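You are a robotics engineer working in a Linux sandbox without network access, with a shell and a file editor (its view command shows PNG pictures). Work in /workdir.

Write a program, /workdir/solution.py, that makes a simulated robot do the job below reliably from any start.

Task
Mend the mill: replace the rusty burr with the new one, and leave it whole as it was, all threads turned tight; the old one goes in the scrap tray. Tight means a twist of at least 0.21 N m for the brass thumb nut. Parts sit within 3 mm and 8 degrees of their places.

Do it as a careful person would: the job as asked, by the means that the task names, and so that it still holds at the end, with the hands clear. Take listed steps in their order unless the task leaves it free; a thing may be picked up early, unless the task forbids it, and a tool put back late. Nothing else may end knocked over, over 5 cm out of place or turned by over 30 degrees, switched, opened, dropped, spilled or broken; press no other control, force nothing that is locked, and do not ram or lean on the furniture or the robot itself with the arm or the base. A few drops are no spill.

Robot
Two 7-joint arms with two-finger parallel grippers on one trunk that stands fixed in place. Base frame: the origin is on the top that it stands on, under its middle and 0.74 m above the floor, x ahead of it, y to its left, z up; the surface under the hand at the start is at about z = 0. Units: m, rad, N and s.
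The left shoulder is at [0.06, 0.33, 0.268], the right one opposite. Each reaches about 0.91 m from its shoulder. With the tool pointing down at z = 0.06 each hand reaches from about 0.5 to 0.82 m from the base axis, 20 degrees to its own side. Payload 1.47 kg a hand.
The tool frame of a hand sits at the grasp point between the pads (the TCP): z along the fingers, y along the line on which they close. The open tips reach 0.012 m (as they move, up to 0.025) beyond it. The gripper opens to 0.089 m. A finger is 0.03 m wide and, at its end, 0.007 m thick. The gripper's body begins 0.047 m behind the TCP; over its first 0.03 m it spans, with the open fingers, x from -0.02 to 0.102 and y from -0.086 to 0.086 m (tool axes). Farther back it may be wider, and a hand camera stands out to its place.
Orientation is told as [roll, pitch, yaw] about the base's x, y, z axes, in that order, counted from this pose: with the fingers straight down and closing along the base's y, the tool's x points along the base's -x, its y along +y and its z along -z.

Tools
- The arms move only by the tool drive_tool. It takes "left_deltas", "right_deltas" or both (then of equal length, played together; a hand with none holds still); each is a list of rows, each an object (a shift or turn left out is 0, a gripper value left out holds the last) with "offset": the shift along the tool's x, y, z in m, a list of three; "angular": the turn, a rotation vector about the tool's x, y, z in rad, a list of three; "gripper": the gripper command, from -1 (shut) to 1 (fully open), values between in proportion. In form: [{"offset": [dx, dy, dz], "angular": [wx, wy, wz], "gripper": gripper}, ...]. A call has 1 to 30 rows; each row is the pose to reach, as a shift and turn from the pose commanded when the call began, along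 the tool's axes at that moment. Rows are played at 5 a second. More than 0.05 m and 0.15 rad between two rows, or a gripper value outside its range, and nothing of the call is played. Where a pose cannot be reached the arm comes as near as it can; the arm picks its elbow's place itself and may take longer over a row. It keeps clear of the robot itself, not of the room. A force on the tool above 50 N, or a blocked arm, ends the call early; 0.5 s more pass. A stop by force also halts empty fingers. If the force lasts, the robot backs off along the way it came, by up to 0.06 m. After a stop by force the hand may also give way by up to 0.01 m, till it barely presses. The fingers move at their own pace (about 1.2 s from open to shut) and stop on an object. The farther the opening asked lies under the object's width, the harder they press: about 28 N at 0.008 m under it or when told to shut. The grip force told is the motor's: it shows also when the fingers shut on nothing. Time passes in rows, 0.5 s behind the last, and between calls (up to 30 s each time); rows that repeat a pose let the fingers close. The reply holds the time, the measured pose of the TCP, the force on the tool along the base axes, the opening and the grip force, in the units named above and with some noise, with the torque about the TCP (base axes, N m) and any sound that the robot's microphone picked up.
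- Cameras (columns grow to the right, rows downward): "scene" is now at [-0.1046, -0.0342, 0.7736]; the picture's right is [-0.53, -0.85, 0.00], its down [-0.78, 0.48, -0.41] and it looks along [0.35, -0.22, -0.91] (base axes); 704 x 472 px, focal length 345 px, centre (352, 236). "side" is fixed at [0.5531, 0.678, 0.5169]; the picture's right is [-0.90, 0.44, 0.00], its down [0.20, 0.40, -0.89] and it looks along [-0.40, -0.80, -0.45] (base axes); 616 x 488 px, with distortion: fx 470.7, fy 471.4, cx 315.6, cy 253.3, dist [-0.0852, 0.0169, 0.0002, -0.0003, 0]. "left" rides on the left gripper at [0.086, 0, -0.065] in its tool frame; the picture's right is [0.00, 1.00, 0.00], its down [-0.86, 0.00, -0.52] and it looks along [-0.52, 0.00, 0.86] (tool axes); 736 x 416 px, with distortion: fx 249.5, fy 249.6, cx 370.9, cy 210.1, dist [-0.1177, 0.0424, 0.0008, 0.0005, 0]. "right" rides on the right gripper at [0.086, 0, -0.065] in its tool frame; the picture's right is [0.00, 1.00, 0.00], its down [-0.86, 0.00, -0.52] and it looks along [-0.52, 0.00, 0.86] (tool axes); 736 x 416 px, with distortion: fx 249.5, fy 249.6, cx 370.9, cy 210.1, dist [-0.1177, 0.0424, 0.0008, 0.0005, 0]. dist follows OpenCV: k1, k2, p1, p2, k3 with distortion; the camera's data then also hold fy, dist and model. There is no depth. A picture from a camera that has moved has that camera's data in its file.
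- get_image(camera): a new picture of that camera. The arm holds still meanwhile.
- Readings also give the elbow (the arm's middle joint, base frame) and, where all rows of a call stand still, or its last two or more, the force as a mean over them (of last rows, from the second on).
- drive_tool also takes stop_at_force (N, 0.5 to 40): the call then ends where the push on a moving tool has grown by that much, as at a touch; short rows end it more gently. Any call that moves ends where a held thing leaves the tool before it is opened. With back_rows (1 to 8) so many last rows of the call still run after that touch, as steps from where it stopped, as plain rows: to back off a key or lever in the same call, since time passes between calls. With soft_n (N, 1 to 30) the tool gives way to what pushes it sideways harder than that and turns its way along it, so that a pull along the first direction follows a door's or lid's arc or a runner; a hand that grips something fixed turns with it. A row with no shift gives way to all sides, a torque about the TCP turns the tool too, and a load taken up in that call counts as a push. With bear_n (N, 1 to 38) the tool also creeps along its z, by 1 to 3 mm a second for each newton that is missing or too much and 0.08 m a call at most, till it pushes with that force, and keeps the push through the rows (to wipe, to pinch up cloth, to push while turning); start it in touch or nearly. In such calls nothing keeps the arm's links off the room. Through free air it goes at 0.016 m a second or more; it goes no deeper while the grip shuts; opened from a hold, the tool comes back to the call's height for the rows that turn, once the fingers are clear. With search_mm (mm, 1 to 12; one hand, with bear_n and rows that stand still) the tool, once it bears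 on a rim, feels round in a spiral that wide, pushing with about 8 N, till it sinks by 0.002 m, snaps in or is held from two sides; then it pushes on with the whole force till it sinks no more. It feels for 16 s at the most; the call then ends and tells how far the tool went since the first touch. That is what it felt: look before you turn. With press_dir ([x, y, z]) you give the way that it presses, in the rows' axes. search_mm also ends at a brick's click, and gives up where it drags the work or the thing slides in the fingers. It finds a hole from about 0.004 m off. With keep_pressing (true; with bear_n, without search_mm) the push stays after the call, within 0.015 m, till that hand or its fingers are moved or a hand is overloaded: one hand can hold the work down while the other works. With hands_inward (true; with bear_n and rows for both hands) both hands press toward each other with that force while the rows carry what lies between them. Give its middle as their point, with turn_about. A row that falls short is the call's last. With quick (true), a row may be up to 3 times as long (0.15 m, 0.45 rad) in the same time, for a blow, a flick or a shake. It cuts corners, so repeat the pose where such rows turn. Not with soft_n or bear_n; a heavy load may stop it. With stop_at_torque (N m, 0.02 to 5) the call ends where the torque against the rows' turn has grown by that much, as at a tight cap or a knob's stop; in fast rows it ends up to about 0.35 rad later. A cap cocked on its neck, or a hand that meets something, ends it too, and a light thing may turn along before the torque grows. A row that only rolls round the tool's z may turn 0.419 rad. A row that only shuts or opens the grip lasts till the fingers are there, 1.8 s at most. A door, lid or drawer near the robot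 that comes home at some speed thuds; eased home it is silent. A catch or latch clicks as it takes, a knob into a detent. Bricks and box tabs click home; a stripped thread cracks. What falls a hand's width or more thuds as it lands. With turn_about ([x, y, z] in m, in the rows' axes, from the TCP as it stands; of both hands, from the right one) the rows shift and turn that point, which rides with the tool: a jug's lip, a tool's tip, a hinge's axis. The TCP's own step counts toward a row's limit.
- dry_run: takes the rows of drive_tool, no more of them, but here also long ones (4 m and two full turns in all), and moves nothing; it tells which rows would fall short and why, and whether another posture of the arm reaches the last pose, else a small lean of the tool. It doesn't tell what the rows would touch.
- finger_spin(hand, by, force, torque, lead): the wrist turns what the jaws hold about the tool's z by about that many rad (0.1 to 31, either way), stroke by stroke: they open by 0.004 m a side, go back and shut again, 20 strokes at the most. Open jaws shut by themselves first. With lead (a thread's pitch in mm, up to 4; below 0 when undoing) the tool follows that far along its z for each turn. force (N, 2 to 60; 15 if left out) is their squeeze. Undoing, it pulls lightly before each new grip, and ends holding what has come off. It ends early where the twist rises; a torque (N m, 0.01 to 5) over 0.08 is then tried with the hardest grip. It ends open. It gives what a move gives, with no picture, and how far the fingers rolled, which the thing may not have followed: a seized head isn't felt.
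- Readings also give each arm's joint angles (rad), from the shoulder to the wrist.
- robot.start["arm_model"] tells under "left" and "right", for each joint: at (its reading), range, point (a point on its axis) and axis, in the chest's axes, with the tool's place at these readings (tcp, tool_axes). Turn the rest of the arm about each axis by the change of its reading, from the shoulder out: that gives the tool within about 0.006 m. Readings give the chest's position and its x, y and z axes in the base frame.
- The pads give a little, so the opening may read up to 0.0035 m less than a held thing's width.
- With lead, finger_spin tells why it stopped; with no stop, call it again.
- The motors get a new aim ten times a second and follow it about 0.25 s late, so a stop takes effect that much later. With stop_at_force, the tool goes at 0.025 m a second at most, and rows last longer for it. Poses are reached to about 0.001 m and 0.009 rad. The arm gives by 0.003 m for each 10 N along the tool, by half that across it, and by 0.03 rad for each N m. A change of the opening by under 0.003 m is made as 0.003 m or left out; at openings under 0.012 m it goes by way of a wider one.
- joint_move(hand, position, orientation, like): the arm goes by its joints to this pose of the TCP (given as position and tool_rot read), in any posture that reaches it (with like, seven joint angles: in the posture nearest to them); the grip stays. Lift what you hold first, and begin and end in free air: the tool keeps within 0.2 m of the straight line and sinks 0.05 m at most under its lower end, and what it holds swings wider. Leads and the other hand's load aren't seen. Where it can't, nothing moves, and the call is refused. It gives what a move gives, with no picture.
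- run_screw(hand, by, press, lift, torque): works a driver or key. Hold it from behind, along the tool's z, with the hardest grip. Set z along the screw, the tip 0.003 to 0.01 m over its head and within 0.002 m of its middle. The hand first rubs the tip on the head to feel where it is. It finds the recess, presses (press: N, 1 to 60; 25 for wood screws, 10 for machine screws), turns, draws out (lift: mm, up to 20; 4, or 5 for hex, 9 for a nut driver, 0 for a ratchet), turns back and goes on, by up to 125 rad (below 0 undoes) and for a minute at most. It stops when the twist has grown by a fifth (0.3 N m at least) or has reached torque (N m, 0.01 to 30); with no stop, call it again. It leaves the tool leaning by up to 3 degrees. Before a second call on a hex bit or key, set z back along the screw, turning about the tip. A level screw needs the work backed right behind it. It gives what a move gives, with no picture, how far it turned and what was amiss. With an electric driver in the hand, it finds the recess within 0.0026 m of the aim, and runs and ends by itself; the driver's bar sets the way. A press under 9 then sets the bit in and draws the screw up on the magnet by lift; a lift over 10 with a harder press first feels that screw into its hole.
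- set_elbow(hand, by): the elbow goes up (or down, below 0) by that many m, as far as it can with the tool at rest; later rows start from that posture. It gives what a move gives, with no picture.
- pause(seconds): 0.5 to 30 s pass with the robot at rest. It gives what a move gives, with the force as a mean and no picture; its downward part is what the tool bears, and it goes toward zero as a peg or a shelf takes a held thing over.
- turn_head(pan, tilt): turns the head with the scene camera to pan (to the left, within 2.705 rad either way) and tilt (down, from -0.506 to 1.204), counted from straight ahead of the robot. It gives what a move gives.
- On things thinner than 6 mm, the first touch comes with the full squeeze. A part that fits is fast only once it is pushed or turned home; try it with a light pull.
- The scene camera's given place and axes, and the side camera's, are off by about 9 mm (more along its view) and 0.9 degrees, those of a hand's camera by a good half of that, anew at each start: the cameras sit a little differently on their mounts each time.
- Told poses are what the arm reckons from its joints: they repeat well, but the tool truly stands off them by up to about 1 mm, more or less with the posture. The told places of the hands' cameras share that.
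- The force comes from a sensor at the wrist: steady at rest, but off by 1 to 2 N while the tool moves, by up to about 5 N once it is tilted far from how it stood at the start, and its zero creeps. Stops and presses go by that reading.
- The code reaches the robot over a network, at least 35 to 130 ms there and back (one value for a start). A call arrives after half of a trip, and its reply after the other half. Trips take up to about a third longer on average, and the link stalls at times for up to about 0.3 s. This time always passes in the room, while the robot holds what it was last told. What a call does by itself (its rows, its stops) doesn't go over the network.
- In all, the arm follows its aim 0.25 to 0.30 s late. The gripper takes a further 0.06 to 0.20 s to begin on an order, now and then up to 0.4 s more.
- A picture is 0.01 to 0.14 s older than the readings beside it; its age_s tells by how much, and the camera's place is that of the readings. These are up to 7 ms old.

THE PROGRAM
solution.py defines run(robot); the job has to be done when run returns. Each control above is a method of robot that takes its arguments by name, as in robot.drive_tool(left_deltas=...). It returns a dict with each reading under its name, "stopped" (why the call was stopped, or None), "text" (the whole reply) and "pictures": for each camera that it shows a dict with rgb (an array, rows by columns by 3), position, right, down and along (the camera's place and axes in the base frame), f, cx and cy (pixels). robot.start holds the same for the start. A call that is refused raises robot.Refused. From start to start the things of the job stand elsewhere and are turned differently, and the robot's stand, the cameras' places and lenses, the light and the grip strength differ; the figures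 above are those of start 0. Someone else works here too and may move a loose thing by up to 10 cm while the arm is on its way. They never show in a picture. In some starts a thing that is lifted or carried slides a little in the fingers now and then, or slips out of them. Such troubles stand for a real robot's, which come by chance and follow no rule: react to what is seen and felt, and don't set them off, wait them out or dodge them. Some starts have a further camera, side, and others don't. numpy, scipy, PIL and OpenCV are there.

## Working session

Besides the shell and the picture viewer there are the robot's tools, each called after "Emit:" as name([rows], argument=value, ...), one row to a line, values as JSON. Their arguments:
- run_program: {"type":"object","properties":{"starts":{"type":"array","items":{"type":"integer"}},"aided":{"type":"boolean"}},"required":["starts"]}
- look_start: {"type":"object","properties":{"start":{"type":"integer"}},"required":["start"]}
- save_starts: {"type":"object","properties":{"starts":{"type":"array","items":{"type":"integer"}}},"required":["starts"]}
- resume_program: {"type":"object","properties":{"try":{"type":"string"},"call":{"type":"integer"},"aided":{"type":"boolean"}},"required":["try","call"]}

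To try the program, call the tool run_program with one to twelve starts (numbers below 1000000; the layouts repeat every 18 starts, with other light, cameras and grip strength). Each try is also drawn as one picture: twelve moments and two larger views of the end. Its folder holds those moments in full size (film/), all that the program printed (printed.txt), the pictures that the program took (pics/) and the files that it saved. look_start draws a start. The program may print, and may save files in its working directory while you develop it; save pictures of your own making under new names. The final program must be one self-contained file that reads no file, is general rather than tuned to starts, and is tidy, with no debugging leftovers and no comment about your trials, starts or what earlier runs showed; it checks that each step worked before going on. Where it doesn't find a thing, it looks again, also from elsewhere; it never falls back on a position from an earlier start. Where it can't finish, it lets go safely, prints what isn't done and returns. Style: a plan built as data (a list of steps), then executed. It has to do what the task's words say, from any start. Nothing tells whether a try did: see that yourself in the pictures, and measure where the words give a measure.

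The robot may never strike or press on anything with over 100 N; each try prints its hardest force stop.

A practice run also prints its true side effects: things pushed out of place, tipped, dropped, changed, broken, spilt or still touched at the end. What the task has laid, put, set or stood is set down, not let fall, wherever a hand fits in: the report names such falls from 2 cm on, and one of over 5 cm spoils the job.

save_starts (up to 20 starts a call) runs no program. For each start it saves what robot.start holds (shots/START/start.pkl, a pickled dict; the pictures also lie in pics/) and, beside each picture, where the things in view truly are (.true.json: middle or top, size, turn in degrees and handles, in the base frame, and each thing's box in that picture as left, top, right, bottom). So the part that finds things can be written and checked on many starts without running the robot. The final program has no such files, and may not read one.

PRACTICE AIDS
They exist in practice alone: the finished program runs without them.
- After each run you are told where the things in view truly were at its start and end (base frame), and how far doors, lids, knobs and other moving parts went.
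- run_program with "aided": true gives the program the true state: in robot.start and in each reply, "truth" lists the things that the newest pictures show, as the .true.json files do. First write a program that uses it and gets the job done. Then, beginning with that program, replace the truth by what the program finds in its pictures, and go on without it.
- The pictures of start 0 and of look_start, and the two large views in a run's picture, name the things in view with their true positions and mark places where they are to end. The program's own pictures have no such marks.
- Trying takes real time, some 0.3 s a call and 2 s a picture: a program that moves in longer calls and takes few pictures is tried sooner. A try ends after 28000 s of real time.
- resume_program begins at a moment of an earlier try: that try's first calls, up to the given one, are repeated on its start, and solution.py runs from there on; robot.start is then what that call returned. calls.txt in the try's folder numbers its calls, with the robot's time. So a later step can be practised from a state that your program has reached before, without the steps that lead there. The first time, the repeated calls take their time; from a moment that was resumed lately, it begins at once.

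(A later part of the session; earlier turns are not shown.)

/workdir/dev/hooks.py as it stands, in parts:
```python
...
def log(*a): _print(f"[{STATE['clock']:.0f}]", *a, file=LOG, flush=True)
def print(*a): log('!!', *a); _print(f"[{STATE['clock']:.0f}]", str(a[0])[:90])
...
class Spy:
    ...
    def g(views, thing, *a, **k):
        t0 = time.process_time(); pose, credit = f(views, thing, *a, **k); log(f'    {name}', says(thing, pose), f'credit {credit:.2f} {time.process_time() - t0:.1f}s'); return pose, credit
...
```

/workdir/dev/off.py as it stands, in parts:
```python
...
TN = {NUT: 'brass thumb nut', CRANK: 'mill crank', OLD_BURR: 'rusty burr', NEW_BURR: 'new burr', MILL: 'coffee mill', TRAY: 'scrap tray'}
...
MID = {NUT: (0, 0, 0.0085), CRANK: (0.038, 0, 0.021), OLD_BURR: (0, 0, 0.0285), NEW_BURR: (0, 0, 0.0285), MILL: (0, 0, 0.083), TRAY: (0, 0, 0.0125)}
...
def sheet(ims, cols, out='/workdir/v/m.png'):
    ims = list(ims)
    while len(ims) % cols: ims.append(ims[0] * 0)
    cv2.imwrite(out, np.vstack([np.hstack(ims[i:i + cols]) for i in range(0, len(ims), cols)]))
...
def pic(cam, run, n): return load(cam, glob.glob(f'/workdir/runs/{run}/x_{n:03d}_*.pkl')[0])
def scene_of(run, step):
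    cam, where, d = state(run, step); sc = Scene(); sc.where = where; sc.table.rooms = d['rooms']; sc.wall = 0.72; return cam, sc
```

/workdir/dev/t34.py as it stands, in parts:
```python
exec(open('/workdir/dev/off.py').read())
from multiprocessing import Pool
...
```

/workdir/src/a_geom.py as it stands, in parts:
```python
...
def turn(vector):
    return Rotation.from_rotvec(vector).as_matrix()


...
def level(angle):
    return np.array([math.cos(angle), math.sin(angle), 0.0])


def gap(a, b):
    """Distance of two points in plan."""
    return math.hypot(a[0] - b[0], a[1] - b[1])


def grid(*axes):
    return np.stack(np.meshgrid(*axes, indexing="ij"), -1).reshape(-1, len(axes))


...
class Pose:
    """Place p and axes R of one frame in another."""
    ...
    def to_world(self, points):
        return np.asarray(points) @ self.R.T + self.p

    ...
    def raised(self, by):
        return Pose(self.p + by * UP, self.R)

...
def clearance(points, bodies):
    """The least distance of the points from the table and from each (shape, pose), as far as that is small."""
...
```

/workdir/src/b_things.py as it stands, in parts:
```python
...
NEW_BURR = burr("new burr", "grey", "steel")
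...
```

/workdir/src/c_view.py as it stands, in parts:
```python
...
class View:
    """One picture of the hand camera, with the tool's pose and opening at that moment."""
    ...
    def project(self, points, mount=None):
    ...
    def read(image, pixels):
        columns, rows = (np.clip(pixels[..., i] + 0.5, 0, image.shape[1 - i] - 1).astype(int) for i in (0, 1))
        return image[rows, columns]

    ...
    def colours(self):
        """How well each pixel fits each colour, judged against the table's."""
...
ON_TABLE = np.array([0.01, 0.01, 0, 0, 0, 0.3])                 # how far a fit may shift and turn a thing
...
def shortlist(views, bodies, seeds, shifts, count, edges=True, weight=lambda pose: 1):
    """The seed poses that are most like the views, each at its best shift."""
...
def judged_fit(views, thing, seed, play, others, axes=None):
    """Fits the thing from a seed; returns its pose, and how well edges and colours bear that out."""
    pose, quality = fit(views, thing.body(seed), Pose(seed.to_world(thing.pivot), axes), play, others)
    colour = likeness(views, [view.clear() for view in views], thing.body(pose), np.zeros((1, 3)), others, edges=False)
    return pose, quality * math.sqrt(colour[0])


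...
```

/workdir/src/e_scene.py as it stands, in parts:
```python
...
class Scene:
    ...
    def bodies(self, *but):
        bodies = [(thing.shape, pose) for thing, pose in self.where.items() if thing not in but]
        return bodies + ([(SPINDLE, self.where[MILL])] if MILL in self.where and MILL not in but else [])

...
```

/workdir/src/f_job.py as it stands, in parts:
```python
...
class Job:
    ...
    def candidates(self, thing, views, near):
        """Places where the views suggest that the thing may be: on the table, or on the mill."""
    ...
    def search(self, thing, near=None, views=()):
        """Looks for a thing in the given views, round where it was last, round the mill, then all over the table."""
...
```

Emit:
resume_program(try="031_start243", call=136, aided=true)

```text
start 243: the program ran to its end; ended at 1437 s after 799 calls; force stops 0; side effects: none; picture: runs/032_start243/film.png
truly, at the start (base frame, m): coffee mill middle [0.219, -0.236, 0.083], turned -60.0 degrees; new burr middle [0.184, -0.436, 0.029], turned 61.0 degrees; mill crank middle [0.238, -0.27, 0.161], turned -60.0 degrees; brass thumb nut middle [0.219, -0.236, 0.162], turned -60.0 degrees; rusty burr middle [0.219, -0.236, 0.123], turned -60.0 degrees; scrap top [0.33, -0.442, 0.004], turned 84.0 degrees; scrap tray middle [0.33, -0.442, 0.013], turned 84.0 degrees; leaflet middle [0.487, 0.098, 0.133], turned -78.0 degrees
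truly, at the end (base frame, m): coffee mill middle [0.219, -0.236, 0.083], turned -60.0 degrees; new burr middle [0.266, -0.453, 0.014], turned 8.0 degrees; mill crank middle [0.232, 0.002, 0.021], turned -33.0 degrees; brass thumb nut middle [0.248, -0.64, 0.009], turned 13.0 degrees; rusty burr middle [0.331, -0.441, 0.033], turned -112.0 degrees; scrap top [0.332, -0.442, 0.004], turned 85.0 degrees; scrap tray middle [0.332, -0.442, 0.013], turned 85.0 degrees
[460] setback: the new burr is not to be seen
[545] setback: the new burr is not where it was
[726] setback: the new burr is not to be seen
[910] setback: the new burr is not to be seen
[968] setback: the part slipped in the fingers
[1170] setback: the new burr is not to be seen
[1368] setback: the new burr is not to be seen
[1416] setback: the arm cannot get there
[1427] setback: the arm cannot get there
[1437] setback: the arm cannot get there
FAILED seat_burr
```

```bash
cd /workdir; grep -v "views_from" runs/032_start243/log.txt | cut -c1-165 | grep -v "err([-0-9.]*[0-9][0-9][0-9]\.[0-9],\|,[-0-9]*[0-9][0-9][0-9]\.[0-9],.*,.*,.*) credit" | head -120
```

```text
[0] == seat_burr new burr
[280]     recognise new burr (250,-480,25) y-15 t106 err(-5.5,-8.2,3.4,28.1,5.2) credit 0.34 3.6s
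[299]     recognise new burr (249,-478,22) y-16 t107 err(-5.5,-6.6,-0.2,26.6,6.1) credit 0.24 4.1s
[320]     recognise new burr (257,-465,8) y-1 t23 err(-6.7,-8.2,20.8,-18.4,-78.3) credit 0.53 3.2s
[334]     recognise new burr (244,-468,25) y-32 t107 err(-5.1,0.7,2.9,11.5,6.2) credit 0.23 4.6s
[340]   #46 go/8 p(329.5,-504.3,380.0) tw0.00 ln(0.00,0.01) F(-0.2,0.0,-0.2) Tz0.0 w49.7 q3=-0.3 
[342]   #47 straighten/0 p(329.2,-503.9,379.9) tw0.00 ln(0.01,-0.00) F(-0.1,-0.2,0.2) Tz0.0 w49.7 q3=-0.0 
[352]     recognise new burr (252,-478,22) y-12 t107 err(-8.8,-5.1,-0.6,-29.4,5.6) credit 0.28 3.2s
[375]     recognise new burr (253,-459,2) y1 t16 err(-4.3,-17.2,14.9,-15.6,-84.8) credit 0.16 4.8s
[398]   #75 go/14 p(395.8,-435.0,379.9) tw0.00 ln(0.00,0.00) F(-0.2,0.0,0.1) Tz0.0 w49.7 q3=-0.2 
[399]   #76 straighten/0 p(395.8,-435.2,379.5) tw-0.00 ln(0.00,0.00) F(-0.2,-0.3,-0.1) Tz0.0 w49.7 q3=-0.0 
[423]     recognise new burr (253,-463,4) y-5 t18 err(-3.7,-11.5,17.3,-21.8,-82.9) credit 0.38 3.7s
[423]     recognise new burr (254,-463,5) y-6 t18 err(-3.4,-11.3,17.8,-23.0,-83.3) credit 0.41 3.5s
[448]     recognise new burr (246,-473,12) y21 t36 err(-4.0,-18.7,21.2,4.2,-65.4) credit 0.25 5.7s
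[460]     recognise new burr (253,-464,9) y1 t19 err(-2.8,-12.8,21.4,-15.8,-81.6) credit 0.21 4.7s
[460] !! setback: the new burr is not to be seen
[466]   #111 set_jaws/1 p(269.3,-466.9,132.6) tw0.80 ln(0.00,-0.00) F(-0.4,-0.2,0.2) Tz0.0 w67.7 q3=0.0 
[472]     recognise new burr (253,-474,19) y-12 t111 err(-4.4,-2.2,-4.9,-28.6,10.3) credit 0.09 4.2s
[472]     recognise new burr (253,-471,16) y-21 t100 err(-1.3,1.2,-2.6,21.6,-0.8) credit 0.29 4.0s
[492]     recognise new burr (254,-472,18) y-20 t99 err(-0.6,0.4,-0.8,22.6,-1.6) credit 0.29 5.0s
[514]     recognise new burr (249,-465,3) y23 t18 err(-8.1,-13.4,16.6,5.9,-83.4) credit 0.39 3.3s
[514]     recognise new burr (256,-450,-3) y-1 t3 err(-7.2,-2.7,11.3,-18.2,-98.5) credit 0.31 3.2s
[533]     recognise new burr (257,-473,24) y-19 t105 err(0.3,-0.8,2.6,23.9,3.9) credit 0.43 3.9s
[542]   #158 set_jaws/1 p(267.3,-470.0,132.4) tw-0.80 ln(-0.00,0.00) F(-0.1,-0.1,0.2) Tz0.0 w74.9 q3=0.2 
[545]   #159 go/12 p(260.8,-419.9,150.0) tw0.14 ln(-0.26,-0.03) F(0.0,-0.2,0.2) Tz-0.02 w74.9 q3=0.3 
[545]   #160 pic 51 confirm
[545]     track new burr (251,-475,23) y-14 t105 err(-7.3,-1.6,1.8,29.1,3.9) credit 0.27 0.2s
[545] !! setback: the new burr is not where it was
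[547]   #161 set_jaws/1 p(261.1,-419.0,149.8) tw0.13 ln(-0.26,-0.03) F(0.0,-0.2,0.0) Tz-0.02 w88.8 q3=0.3 
[553]     recognise new burr (247,-472,24) y-39 t101 err(-1.3,-2.6,4.7,4.1,0.3) credit 0.39 4.2s
[572]     recognise new burr (252,-472,24) y-35 t107 err(0.6,-1.3,1.7,7.8,5.6) credit 0.29 4.6s
[594]     recognise new burr (254,-468,6) y38 t25 err(-8.3,-10.1,17.8,21.2,-75.9) credit 0.42 3.6s
[594]     recognise new burr (255,-463,11) y6 t22 err(-6.8,-6.4,23.3,-10.7,-78.6) credit 0.45 3.6s
[612]     recognise new burr (252,-479,27) y-24 t111 err(-6.5,-6.4,2.4,19.5,9.8) credit 0.29 4.7s
[622]     recognise new burr (247,-473,13) y19 t34 err(-3.5,-19.6,22.8,2.4,-67.0) credit 0.22 5.4s
[629]   #216 go/8 p(326.6,-507.5,380.3) tw-0.00 ln(-0.00,-0.00) F(0.1,-0.4,0.3) Tz0.0 w88.8 q3=-0.1 
[630]   #217 straighten/0 p(326.5,-507.3,380.0) tw0.00 ln(0.00,-0.00) F(0.0,-0.3,0.2) Tz0.0 w88.8 q3=-0.0 
[639]     recognise new burr (253,-474,19) y-13 t89 err(-4.5,-0.6,5.5,-29.8,-11.9) credit 0.34 3.0s
[662]     recognise new burr (252,-460,40) y-37 t131 err(-4.2,6.5,7.6,5.5,29.5) credit 0.19 5.3s
[685]   #245 go/14 p(389.8,-469.8,380.3) tw0.00 ln(0.00,0.00) F(0.0,-0.4,0.0) Tz-0.01 w88.8 q3=-0.2 
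[686]   #246 straighten/0 p(389.6,-470.0,380.1) tw0.00 ln(0.00,0.00) F(0.1,-0.4,0.0) Tz0.0 w88.8 q3=-0.0 
[709]     recognise new burr (255,-462,5) y-7 t16 err(-2.3,-11.2,18.7,-24.4,-84.6) credit 0.44 4.0s
[726]     recognise new burr (244,-476,12) y26 t38 err(-6.2,-18.8,20.9,8.6,-63.1) credit 0.24 4.7s
[726] !! setback: the new burr is not to be seen
[731]   #272 set_jaws/1 p(270.1,-465.9,134.2) tw0.80 ln(0.00,0.00) F(0.0,-0.3,-0.2) Tz0.0 w88.8 q3=-0.1 
[737]     recognise new burr (247,-470,4) y30 t16 err(-9.9,-20.0,17.3,13.4,-84.8) credit 0.32 3.4s
[755]     recognise new burr (253,-458,58) y-20 t177 err(-12.1,-13.2,15.7,23.2,76.0) credit 0.21 5.3s
[777]     recognise new burr (248,-480,19) y3 t72 err(-11.6,-7.1,13.5,-13.6,-29.4) credit 0.36 3.1s
[777]     recognise new burr (251,-422,21) y-2 t89 err(-14.0,-4.2,7.6,-19.4,-12.1) credit 0.50 3.2s
[794]     recognise new burr (258,-481,37) y6 t125 err(-6.3,-11.7,6.6,-11.2,23.9) credit 0.20 5.1s
[804]     recognise new burr (247,-470,23) y-28 t105 err(-3.2,0.4,2.0,14.8,3.7) credit 0.28 4.5s
[811]   #327 go/8 p(324.1,-512.3,380.3) tw0.00 ln(-0.00,-0.00) F(0.1,-0.4,-0.2) Tz0.0 w88.8 q3=0.0 
[812]   #328 straighten/0 p(323.8,-512.1,380.1) tw0.00 ln(-0.00,-0.00) F(-0.1,-0.2,-0.2) Tz0.0 w88.8 q3=0.0 
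[821]     recognise new burr (251,-462,-6) y29 t7 err(-10.0,-17.4,8.7,11.8,-94.4) credit 0.13 3.1s
[821]     recognise new burr (250,-463,-6) y28 t7 err(-10.3,-17.9,8.3,11.1,-94.0) credit 0.12 3.7s
[860]     recognise new burr (253,-478,26) y-27 t114 err(-7.2,-6.1,0.7,15.8,12.8) credit 0.18 4.8s
[867]   #356 go/8 p(318.4,-519.2,380.4) tw-0.00 ln(-0.00,0.00) F(0.0,-0.7,-0.4) Tz0.01 w88.3 q3=0.1 
[868]   #357 straighten/0 p(318.9,-519.1,380.4) tw-0.01 ln(-0.00,0.00) F(0.1,-0.5,0.1) Tz0.0 w88.8 q3=0.0 
[892]     recognise new burr (254,-461,5) y8 t17 err(-3.4,-10.3,18.1,-8.7,-84.3) credit 0.42 5.1s
[910]     recognise new burr (247,-473,13) y24 t35 err(-3.4,-18.3,22.0,6.6,-65.7) credit 0.25 5.6s
[910] !! setback: the new burr is not to be seen
[917]   #383 set_jaws/1 p(270.7,-465.6,134.0) tw0.80 ln(0.00,0.00) F(0.1,-0.6,0.4) Tz0.0 w88.8 q3=0.2 
[922]     recognise new burr (252,-478,30) y-13 t113 err(-1.5,-7.5,5.1,29.6,11.9) credit 0.34 3.7s
[922]     recognise new burr (248,-470,22) y-27 t104 err(-3.1,1.1,1.4,15.6,2.8) credit 0.42 3.5s
[942]     recognise new burr (254,-471,19) y-21 t101 err(-0.5,0.9,0.0,22.2,-0.3) credit 0.38 5.6s
[954]   #403 set_jaws/1 p(272.9,-461.6,127.5) tw0.80 ln(0.00,0.00) F(-0.1,-0.7,0.1) Tz0.01 w74.9 q3=0.3 
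[956]   #404 go/8 p(259.5,-424.0,149.7) tw0.10 ln(-0.19,-0.02) F(0.0,-0.4,0.0) Tz-0.01 w74.9 q3=0.6 
[956]   #405 pic 128 confirm
[956]     track new burr (246,-468,21) y-23 t101 err(-7.4,3.6,1.6,19.8,-0.3) credit 0.31 0.2s
[961]   #406 touch/17 p(248.1,-435.3,71.4) tw0.13 ln(-0.19,-0.02) F(-0.2,-0.6,0.3) Tz0.0 w74.9 q3=-1.0 
[961]   #407 pic 129 confirm
[961]     track new burr (243,-475,21) y-26 t101 err(-9.5,-3.7,1.6,17.5,-0.3) credit 0.19 0.2s
[964]   #408 touch/9 p(246.8,-441.9,31.4) tw0.12 ln(-0.19,-0.02) F(0.2,-0.3,0.2) Tz-0.02 w74.9 q3=-1.2 
[966]   #409 set_jaws/1 p(246.2,-442.3,31.4) tw0.12 ln(-0.19,-0.03) F(0.2,-0.4,0.4) Tz0.0 w58.1 q3=-1.2 
[968]   #410 touch/6 p(246.1,-441.8,58.7) tw0.12 ln(-0.19,-0.03) F(-0.1,-0.5,0.1) Tz-0.01 w7.2 q3=-1.0 S 6: the held thing left the tool; the commanded pose is now
[968] !! setback: the part slipped in the fingers
[968]   #411 set_jaws/1 p(245.9,-441.9,58.5) tw0.12 ln(-0.19,-0.03) F(0.1,-0.5,0.4) Tz-0.02 w0.0 q3=-1.0 
[970]   #412 set_jaws/1 p(246.0,-441.9,58.5) tw0.12 ln(-0.19,-0.03) F(0.1,-0.4,0.2) Tz-0.02 w49.9 q3=-1.0 
[972]   #413 touch/5 p(246.0,-441.8,79.0) tw0.12 ln(-0.19,-0.03) F(0.1,-0.5,0.2) Tz-0.02 w49.9 q3=-0.9 
[978]     recognise new burr (256,-488,27) y-12 t112 err(-8.5,-9.1,2.5,-20.1,11.4) credit 0.28 3.7s
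[997]     recognise new burr (256,-488,25) y-14 t109 err(-9.5,-8.2,1.4,-21.8,8.0) credit 0.22 4.7s
[1017]     recognise new burr (252,-472,3) y41 t19 err(-9.2,-10.6,15.8,-27.3,-82.0) credit 0.35 3.4s
[1037]     recognise new burr (246,-476,25) y-51 t107 err(-6.4,0.0,2.3,1.3,5.9) credit 0.25 4.9s
[1056]   #468 go/8 p(334.2,-165.0,380.1) tw-0.00 ln(-0.00,-0.00) F(0.1,-0.5,0.5) Tz0.0 w49.9 q3=-0.6 
[1058]   #469 straighten/0 p(334.6,-164.9,380.4) tw0.00 ln(0.00,0.00) F(0.1,0.0,0.3) Tz0.0 w49.9 q3=0.0 
[1066]     recognise new burr (253,-484,12) y19 t40 err(-5.0,-15.1,19.9,11.0,-61.5) credit 0.39 2.9s
[1088]     recognise new burr (254,-486,23) y-4 t108 err(-4.8,-7.3,0.2,-12.3,7.2) credit 0.28 5.1s
[1111]   #497 go/14 p(396.1,-434.7,380.4) tw0.00 ln(0.00,-0.00) F(-0.1,-0.6,0.3) Tz0.0 w49.9 q3=-0.6 
[1113]   #498 straighten/0 p(395.7,-434.0,379.6) tw0.00 ln(0.00,0.00) F(0.1,-0.1,0.3) Tz0.0 w49.9 q3=0.0 
[1135]     recognise new burr (254,-488,25) y-23 t87 err(-0.8,-8.7,12.8,28.7,-14.2) credit 0.38 4.2s
[1135]     recognise new burr (258,-471,3) y15 t17 err(-3.0,-11.7,16.5,7.0,-84.3) credit 0.32 4.1s
[1160]     recognise new burr (253,-486,22) y-23 t84 err(-0.6,-7.7,11.2,28.8,-17.1) credit 0.27 4.5s
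[1170]     recognise new burr (254,-470,41) y-31 t126 err(-0.3,2.8,10.5,21.3,24.9) credit 0.23 4.6s
[1170] !! setback: the new burr is not to be seen
[1176]   #533 set_jaws/1 p(267.0,-470.0,132.1) tw-0.80 ln(-0.00,0.00) F(0.1,-0.6,0.3) Tz0.0 w67.9 q3=0.3 
[1181]     recognise new burr (248,-477,25) y-47 t105 err(-3.1,-0.7,3.7,4.7,4.4) credit 0.30 3.7s
[1199]     recognise new burr (256,-485,25) y-18 t113 err(-5.0,-6.7,-0.2,-26.1,12.1) credit 0.15 4.6s
[1220]     recognise new burr (252,-460,-9) y-6 t6 err(-11.3,-6.6,5.7,-14.4,-94.6) credit 0.09 2.3s
[1220]     recognise new burr (259,-476,16) y-6 t63 err(-3.0,2.0,14.7,-14.1,-38.1) credit 0.30 1.7s
[1236]     recognise new burr (244,-473,24) y-57 t108 err(-7.4,3.3,1.7,-5.2,6.6) credit 0.25 5.2s
[1246]     recognise new burr (255,-485,23) y-11 t109 err(-4.8,-5.8,-0.3,-19.2,8.2) credit 0.19 4.8s
[1254]   #588 go/8 p(326.6,-508.1,380.1) tw0.00 ln(0.00,0.00) F(-0.2,-0.5,0.4) Tz-0.01 w67.9 q3=0.1 
[1255]   #589 straighten/0 p(327.1,-507.8,380.2) tw-0.00 ln(0.00,0.00) F(0.2,-0.9,0.2) Tz0.0 w67.9 q3=-0.0 
[1264]     recognise new burr (245,-476,24) y-42 t105 err(-6.8,0.1,2.4,9.5,4.0) credit 0.41 3.0s
[1286]     recognise new burr (249,-481,12) y29 t35 err(-2.7,-19.5,21.5,20.8,-66.1) credit 0.26 4.9s
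[1309]   #617 go/14 p(394.4,-429.9,379.5) tw0.00 ln(0.00,0.00) F(0.2,-0.5,-0.1) Tz0.0 w67.9 q3=-0.2 
[1310]   #618 straighten/0 p(394.4,-429.9,379.8) tw-0.00 ln(0.00,-0.00) F(0.0,-0.7,0.1) Tz0.0 w67.9 q3=-0.0 
[1334]     recognise new burr (258,-470,3) y8 t17 err(-2.2,-11.5,16.3,0.3,-83.9) credit 0.32 4.5s
[1334]     recognise new burr (252,-487,22) y-24 t83 err(-1.6,-8.7,12.1,27.9,-18.2) credit 0.38 2.2s
[1357]     recognise new burr (249,-476,24) y-39 t106 err(-3.6,0.9,1.9,12.7,5.1) credit 0.25 5.2s
[1368]     recognise new burr (255,-485,24) y-19 t112 err(-5.2,-6.3,-0.8,-26.7,10.9) credit 0.15 4.5s
[1368] !! setback: the new burr is not to be seen
[1374]   #653 set_jaws/1 p(267.5,-470.4,132.6) tw0.80 ln(0.00,0.00) F(-0.2,-0.6,0.3) Tz-0.01 w85.9 q3=-0.1 
[1380]     recognise new burr (248,-477,23) y-57 t105 err(-4.3,0.5,1.8,-5.1,3.6) credit 0.33 3.5s
[1399]   #672 dry right hand would fall short: row 7, 8, 9, 10, 11, 12, 13 (row 7: the arm would meet the robot's body; short by 0.043 m and 0.14 rad; no clear postu
[1399]   #673 dry right hand would fall short: row 6, 7, 8, 9, 10, 11 (row 6: the arm would meet the robot's body; short by 0.063 m and 0.192 rad; no clear posture r
[1399]   #674 dry right hand would fall short: row 8, 9, 10, 11, 12, 13 (row 8: the arm would meet the robot's body; short by 0.043 m and 0.175 rad; no clear posture
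[1399]   #675 dry right hand would fall short: row 5, 6, 7, 8, 9, 10, 11 (row 5: the arm would meet the robot's body; short by 0.045 m and 0.122 rad; no clear postur
[1399]   #676 dry right hand would fall short: row 5, 6, 7, 8, 9, 10, 11, 12 (row 5: the arm would meet the robot's body; short by 0.012 m and 0.035 rad; no clear po
[1399]   #677 dry right hand would fall short: row 8, 9, 10, 11, 12, 13, 14, 15 (row 8: the arm would meet the robot's body; short by 0.02 m and 0.087 rad; no clear 
```

```bash
cd /workdir; cat > dev/t35.py <<'EOF'
exec(open('/workdir/dev/off.py').read())
run='032_start243'; cam, sc = scene_of('031_start243', 'scrap'); th=NEW_BURR; sc.where.pop(th); others=sc.bodies()
v=pic(cam,run,5); print(v.truth[TN[th]])
ims=[]
c=np.array(v.truth[TN[th]]['centre'])
for n in (1,2,3,4,5,6,7,8,9,13,14,15):
    v=pic(cam,run,n); p=v.project(c); half=45
    x0=int(np.clip(p[0]-half,0,736-2*half)); y0=int(np.clip(p[1]-half,0,416-2*half))
    im=cv2.resize(v.rgb[y0:y0+2*half,x0:x0+2*half].clip(0,255).astype(np.uint8),None,fx=3.6,fy=3.6,interpolation=cv2.INTER_CUBIC)
    cv2.putText(im,str(n),(4,14),0,0.5,(255,255,0)); ims.append(im[:,:,::-1])
sheet(ims,4)
EOF
export OMP_NUM_THREADS=1; python3 dev/t35.py
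```

```text
{'name': 'new burr', 'centre': [0.264, -0.446, 0.014], 'size': [0.042, 0.042, 0.057], 'yaw': 137.0, 'tilt': 101, 'foot_top_z': [-0.018, 0.046]}
```

View /workdir/v/m.png

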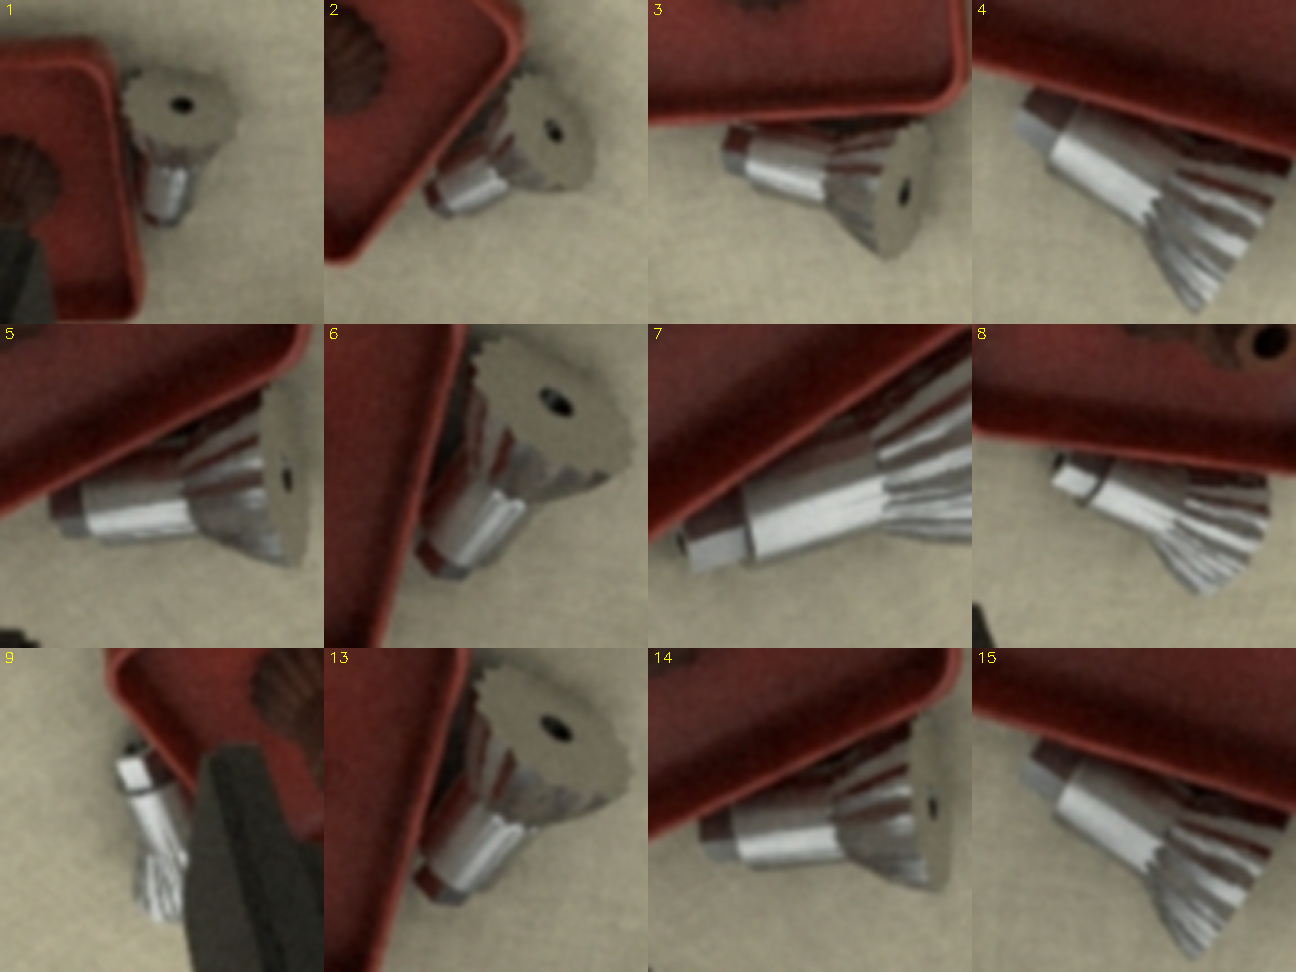

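```bash
cd /workdir; cat > dev/t36.py <<'EOF'
exec(open('/workdir/dev/off.py').read())
from multiprocessing import Pool
import re
def groups(run, n):
    L=open(f'/workdir/runs/{run}/log.txt').read().split('\n'); pics=[]; out=[]
    for l in L:
        m=re.search(r'pic (\d+) (\w+)',l)
        if m: pics=pics+[int(m[1])] if m[2]=='views_from' else []
        if 'recognise' in l and len(pics)>=3: out.append(pics[-3:]); pics=[]
    return out[:n]
G=groups('032_start243',16)
cam, sc = scene_of('031_start243', 'scrap'); th=NEW_BURR; sc.where.pop(th); others=sc.bodies()
C0=View.colours.func
def C1(self):
    c=C0(self); c['grey']=np.maximum(c['grey'],0.6*cv2.dilate(c['red'],np.ones((31,31)))); return c
def setc(f):
    View.colours=cached_property(f); View.colours.__set_name__(View,'colours')
def lying(views, thing, place, others, N=4):
    seeds=[Pose(place - R @ thing.mark[1], R) for R in [turn(thing.lying*level(way)) for way in np.arange(0,2*math.pi,0.2)]]
    seeds=[seed.raised(-seed.to_world(thing.shape.corners)[:, 2].min()) for seed in seeds]
    steps=np.arange(-7,8)*0.004
    sup=lambda pose,t=0.012: 1/(1+(min(clearance(pose.to_world(thing.shape.corners), others),1)/t)**2)
    seeds=shortlist(views, thing.body, seeds, grid(steps,steps,[0]), N, weight=sup)
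    f=[judged_fit(views,thing,s,ON_TABLE,others) for s in seeds]
    return max(((p,c*sup(p,0.005)) for p,c in f),key=lambda p:p[1])
def go(g):
    out=[g[0]]
    for cf in (C0,C1):
        setc(cf); vs=[pic(cam,'032_start243',n) for n in g]; T={}
        for v in vs: T.update(v.truth)
        t=T.get(TN[th]); 
        if not t: return out
        job=Job.__new__(Job); job.scene=sc
        P=[p for p in job.candidates(th,vs,np.array([0.22,-0.537,0])) if gap(p,t['centre'])<0.05]
        if not P: return out+['none']
        for f in (recognise,lying):
            pose,cr=f(vs,th,P[0],others)
            out+=['| %.2f %4.1f %3d'%(cr,np.linalg.norm(pose.to_world(MID[th])-t['centre'])*1000,math.degrees(pose.tilt)-t['tilt'])]
    return out
with Pool(2) as P:
    for r in P.imap(go,G,1): print(*r,flush=True)
EOF
export OMP_NUM_THREADS=1; time python3 dev/t36.py
```

```text
1 | 0.34 10.4   5 | 0.50  3.1   0 | 0.37  2.7   0 | 0.54  3.1   0
4 | 0.21 12.1  31 | 0.24  8.9   0 | 0.47  3.0   4 | 0.50  2.0   0
7 | 0.21 22.0 -68 | 0.30 15.6   0 | 0.21 22.0 -68 | 0.54  2.3   0
10 | 0.53 23.3 -78 | 0.43 25.6   0 | 0.54 23.3 -78 | 0.56  3.5   0
13 | 0.24  8.0   9 | 0.23 13.5   0 | 0.49  3.5   5 | 0.49  2.1   0
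16 | 0.28 10.2   5 | 0.39  2.8   0 | 0.51  2.2  -2 | 0.55  2.3   0
19 | 0.15 25.1  23 | 0.22  9.5   0 | 0.46  1.1   0 | 0.46  1.4   0
22 | 0.24 24.6 -47 | 0.17 17.5   0 | 0.28 24.1 -64 | 0.46  1.7   0
27 | 0.38 21.1 -82 | 0.55  2.4   0 | 0.26  3.0  -4 | 0.60  2.4   0
30 | 0.24 29.4 -65 | 0.21 10.0   0 | 0.46  3.0   4 | 0.49  1.4   0
33 | 0.18  8.9   7 | 0.22  9.4   0 | 0.46  2.6   4 | 0.38  1.5   0
36 | 0.09  7.0  10 | 0.38  7.6   0 | 0.45  2.3   0 | 0.52  1.9   0
39 | 0.25  9.2   5 | 0.21  8.3   0 | 0.50  1.2   0 | 0.50  1.5   0
42 | 0.22 20.6 -83 | 0.35 27.6   0 | 0.41 22.1 -82 | 0.54  2.0   0
45 | 0.39 22.9 -83 | 0.55  3.2   0 | 0.39 22.9 -83 | 0.56  3.0   0
48 | 0.22  8.4   5 | 0.26  7.8   0 | 0.49  2.7   3 | 0.49  1.4   0
real	1m27.308s
user	2m41.407s
sys	0m3.390s
```

```bash
cd /workdir; grep -v "views_from" runs/032_start243/log.txt | awk '/\[1380\]/{f=1} f' | cut -c1-200 | head -50; grep -n "dry" runs/031_start243/log.txt | head -5 | cut -c1-200
```

```text
[1380]     recognise new burr (248,-477,23) y-57 t105 err(-4.3,0.5,1.8,-5.1,3.6) credit 0.33 3.5s
[1380]     recognise new burr (129,-358,42) y-133 t126 err(-159.2,87.5,11.1,-21.5,24.7) credit 0.33 3.0s
[1380]     recognise new burr (270,-324,17) y-158 t102 err(-24.4,128.4,-2.6,14.4,0.5) credit 0.13 3.4s
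[1399]     recognise new burr (136,-345,52) y103 t143 err(-145.8,114.9,15.3,-25.0,42.5) credit 0.32 3.7s
[1399]   #672 dry right hand would fall short: row 7, 8, 9, 10, 11, 12, 13 (row 7: the arm would meet the robot's body; short by 0.043 m and 0.14 rad; no clear posture reaches the last pos
[1399]   #673 dry right hand would fall short: row 6, 7, 8, 9, 10, 11 (row 6: the arm would meet the robot's body; short by 0.063 m and 0.192 rad; no clear posture reaches the last pose fr
[1399]   #674 dry right hand would fall short: row 8, 9, 10, 11, 12, 13 (row 8: the arm would meet the robot's body; short by 0.043 m and 0.175 rad; no clear posture reaches the last pose 
[1399]   #675 dry right hand would fall short: row 5, 6, 7, 8, 9, 10, 11 (row 5: the arm would meet the robot's body; short by 0.045 m and 0.122 rad; no clear posture reaches the last pose
[1399]   #676 dry right hand would fall short: row 5, 6, 7, 8, 9, 10, 11, 12 (row 5: the arm would meet the robot's body; short by 0.012 m and 0.035 rad; no clear posture reaches the last 
[1399]   #677 dry right hand would fall short: row 8, 9, 10, 11, 12, 13, 14, 15 (row 8: the arm would meet the robot's body; short by 0.02 m and 0.087 rad; no clear posture reaches the las
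[1399]   #678 dry right hand would fall short: row 5, 6, 7, 8, 9, 10, 11, 12 (row 5: the arm would meet the robot's body; short by 0.047 m and 0.105 rad; no clear posture reaches the last 
[1399]   #679 dry right hand would fall short: row 9, 10, 11, 12, 13, 14 (row 9: the arm would meet the robot's body; short by 0.022 m and 0.175 rad; no clear posture reaches the last pose
[1399]   #680 dry right hand would fall short: row 8, 9, 10, 11, 12, 13, 14, 15, 16 (row 8: the arm would meet the robot's body; short by 0.05 m and 0.192 rad; no clear posture reaches the
[1399]   #681 dry right hand would fall short: row 5, 6, 7, 8, 9 (row 5: the arm would meet the robot's body; short by 0.057 m and 0.14 rad; no clear posture reaches the last pose from her
[1399]   #682 dry right hand would fall short: row 8, 9, 10, 11, 12, 13, 14, 15 (row 8: the arm would meet the robot's body; short by 0.023 m and 0.087 rad; no clear posture reaches the la
[1399]   #683 dry right hand would fall short: row 5, 6, 7, 8, 9, 10 (row 5: the arm would meet the robot's body; short by 0.025 m and 0.087 rad; no clear posture reaches the last pose fro
[1399]   #684 dry right hand would fall short: row 7, 8, 9, 10, 11, 12, 13, 14 (row 7: the arm would meet the robot's body; short by 0.042 m and 0.175 rad; no clear posture reaches the las
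[1399]   #685 dry right hand would fall short: row 4, 5, 6, 7, 8 (row 4: the arm would meet the robot's body; short by 0.077 m and 0.192 rad; no clear posture reaches the last pose from he
[1399]   #686 dry right hand would fall short: row 11, 12 (row 11: the arm would meet the robot's body; short by 0.063 m and 0.0 rad; no clear posture reaches the last pose from here)
[1399]   #687 dry right hand would fall short: row 7, 8, 9, 10, 11, 12, 13, 14 (row 7: the arm would meet the robot's body; short by 0.043 m and 0.122 rad; no clear posture reaches the las
[1399]   #688 dry right hand would fall short: row 8, 9 (row 8: the arm would meet the robot's body; short by 0.074 m and 0.0 rad; no clear posture reaches the last pose from here)
[1399]   #689 dry right hand would fall short: row 4, 5, 6, 7, 8, 9, 10 (row 4: the arm would meet the robot's body; short by 0.021 m and 0.07 rad; no clear posture reaches the last pose f
[1399]   #690 dry right hand would fall short: row 3, 4, 5, 6, 7, 8, 9 (row 3: the arm would meet the robot's body; short by 0.033 m and 0.052 rad; no clear posture reaches the last pose f
[1399]   #691 dry right hand would fall short: row 6, 7, 8, 9, 10, 11, 12 (row 6: the arm would meet the robot's body; short by 0.022 m and 0.105 rad; no clear posture reaches the last pos
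[1399]   #692 dry right hand would fall short: row 4, 5, 6, 7, 8, 9 (row 4: the arm would meet the robot's body; short by 0.009 m and 0.035 rad; no clear posture reaches the last pose from
[1399]   #693 dry right hand would fall short: row 8, 9, 10, 11, 12, 13, 14, 15 (row 8: the arm would meet the robot's body; short by 0.017 m and 0.052 rad; no clear posture reaches the la
[1399]   #694 dry right hand would fall short: row 11, 12, 13, 14, 15, 16, 17, 18, 19 (row 11: the arm would meet the robot's body; short by 0.01 m and 0.14 rad; no clear posture reaches t
[1399]   #695 dry right hand would fall short: row 6, 7, 8, 9, 10, 11, 12, 13 (row 6: the arm would meet the robot's body; short by 0.046 m and 0.157 rad; no clear posture reaches the last
[1399]   #696 dry right hand would fall short: row 5, 6, 7, 8, 9, 10, 11, 12 (row 5: the arm would meet the robot's body; short by 0.006 m and 0.052 rad; no clear posture reaches the last 
[1399]   #697 dry right hand would fall short: row 6, 7, 8, 9, 10, 11 (row 6: the arm would meet the robot's body; short by 0.036 m and 0.157 rad; no clear posture reaches the last pose fr
[1399]   #698 dry right hand would fall short: row 8, 9, 10, 11, 12, 13, 14, 15 (row 8: the arm would meet the robot's body; short by 0.055 m and 0.175 rad; no clear posture reaches the la
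[1399]   #699 dry right hand would fall short: row 12, 13, 14, 15 (row 12: the arm would meet the robot's body; short by 0.044 m and 0.07 rad; no clear posture reaches the last pose from h
[1399]   #700 dry right hand would fall short: row 11, 12, 13, 14, 15, 16, 17, 18, 19, 20 (row 11: the arm would meet the robot's body; short by 0.02 m and 0.244 rad; no clear posture reac
[1399]   #701 dry right hand would fall short: row 8, 9, 10, 11, 12 (row 8: the arm would meet the robot's body; short by 0.032 m and 0.314 rad; no clear posture reaches the last pose from
[1399]   #702 dry right hand would fall short: row 9, 10, 11, 12, 13, 14, 15 (row 9: the arm would meet the robot's body; short by 0.008 m and 0.157 rad; no clear posture reaches the last 
[1399]   #703 dry right hand would fall short: row 6, 7, 8, 9, 10, 11, 12 (row 6: the arm would meet the robot's body; short by 0.014 m and 0.157 rad; no clear posture reaches the last pos
[1399]   #704 dry right hand would fall short: row 3, 4, 5, 6, 7 (row 3: the arm would meet the robot's body; short by 0.056 m and 0.087 rad; no clear posture reaches the last pose from he
[1399]   #705 dry right hand would fall short: row 6, 7, 8, 9, 10, 11, 12, 13, 14, 15 (row 6: the arm would meet the robot's body; short by 0.08 m and 0.087 rad; no clear posture reaches t
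[1399]   #706 dry right hand would fall short: row 6, 7, 8, 9, 10, 11, 12 (row 6: the arm would meet the robot's body; short by 0.01 m and 0.087 rad; no clear posture reaches the last pose
[1399]   #707 dry right hand would fall short: row 10, 11, 12, 13, 14, 15, 16, 17 (row 10: the arm would meet the robot's body; short by 0.011 m and 0.122 rad; no clear posture reaches the
[1399]   #708 dry right hand would fall short: row 8, 9, 10, 11, 12, 13, 14 (row 8: the arm would meet the robot's body; short by 0.035 m and 0.087 rad; no clear posture reaches the last p
[1399]   #709 dry right hand would fall short: row 9, 10, 11, 12 (row 9: the arm would meet the robot's body; short by 0.022 m and 0.105 rad; no clear posture reaches the last pose from he
[1399]   #710 dry right hand would fall short: row 6, 7, 8, 9, 10, 11 (row 6: the arm would meet the robot's body; short by 0.02 m and 0.192 rad; no clear posture reaches the last pose fro
[1399]   #711 dry right hand would fall short: row 8, 9, 10, 11, 12, 13, 14, 15, 16 (row 8: the arm would meet the robot's body; short by 0.018 m and 0.105 rad; no clear posture reaches th
[1415]   #712 go/8 p(331.2,-500.0,380.5) tw-0.00 ln(-0.00,0.00) F(-0.2,-0.6,0.3) Tz-0.01 w85.9 q3=0.1 
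[1416]   #713 straighten/0 p(331.2,-500.2,380.5) tw-0.00 ln(-0.00,0.00) F(0.0,-0.4,0.5) Tz-0.01 w85.9 q3=0.0 
[1416] !! setback: the arm cannot get there
[1417]   #714 set_jaws/1 p(331.2,-500.1,380.4) tw-0.00 ln(-0.00,0.00) F(0.1,-0.5,0.5) Tz-0.01 w88.8 q3=0.0 
[1417]   #715 dry right hand would fall short: row 6, 7, 8, 9, 10, 11 (row 6: the arm would meet the robot's body; short by 0.019 m and 0.052 rad; no clear posture reaches the last pose fr
[1417]   #716 dry right hand would fall short: row 5, 6, 7, 8, 9, 10 (row 5: the arm would meet the robot's body; short by 0.008 m and 0.017 rad; no clear posture reaches the last pose fro
```

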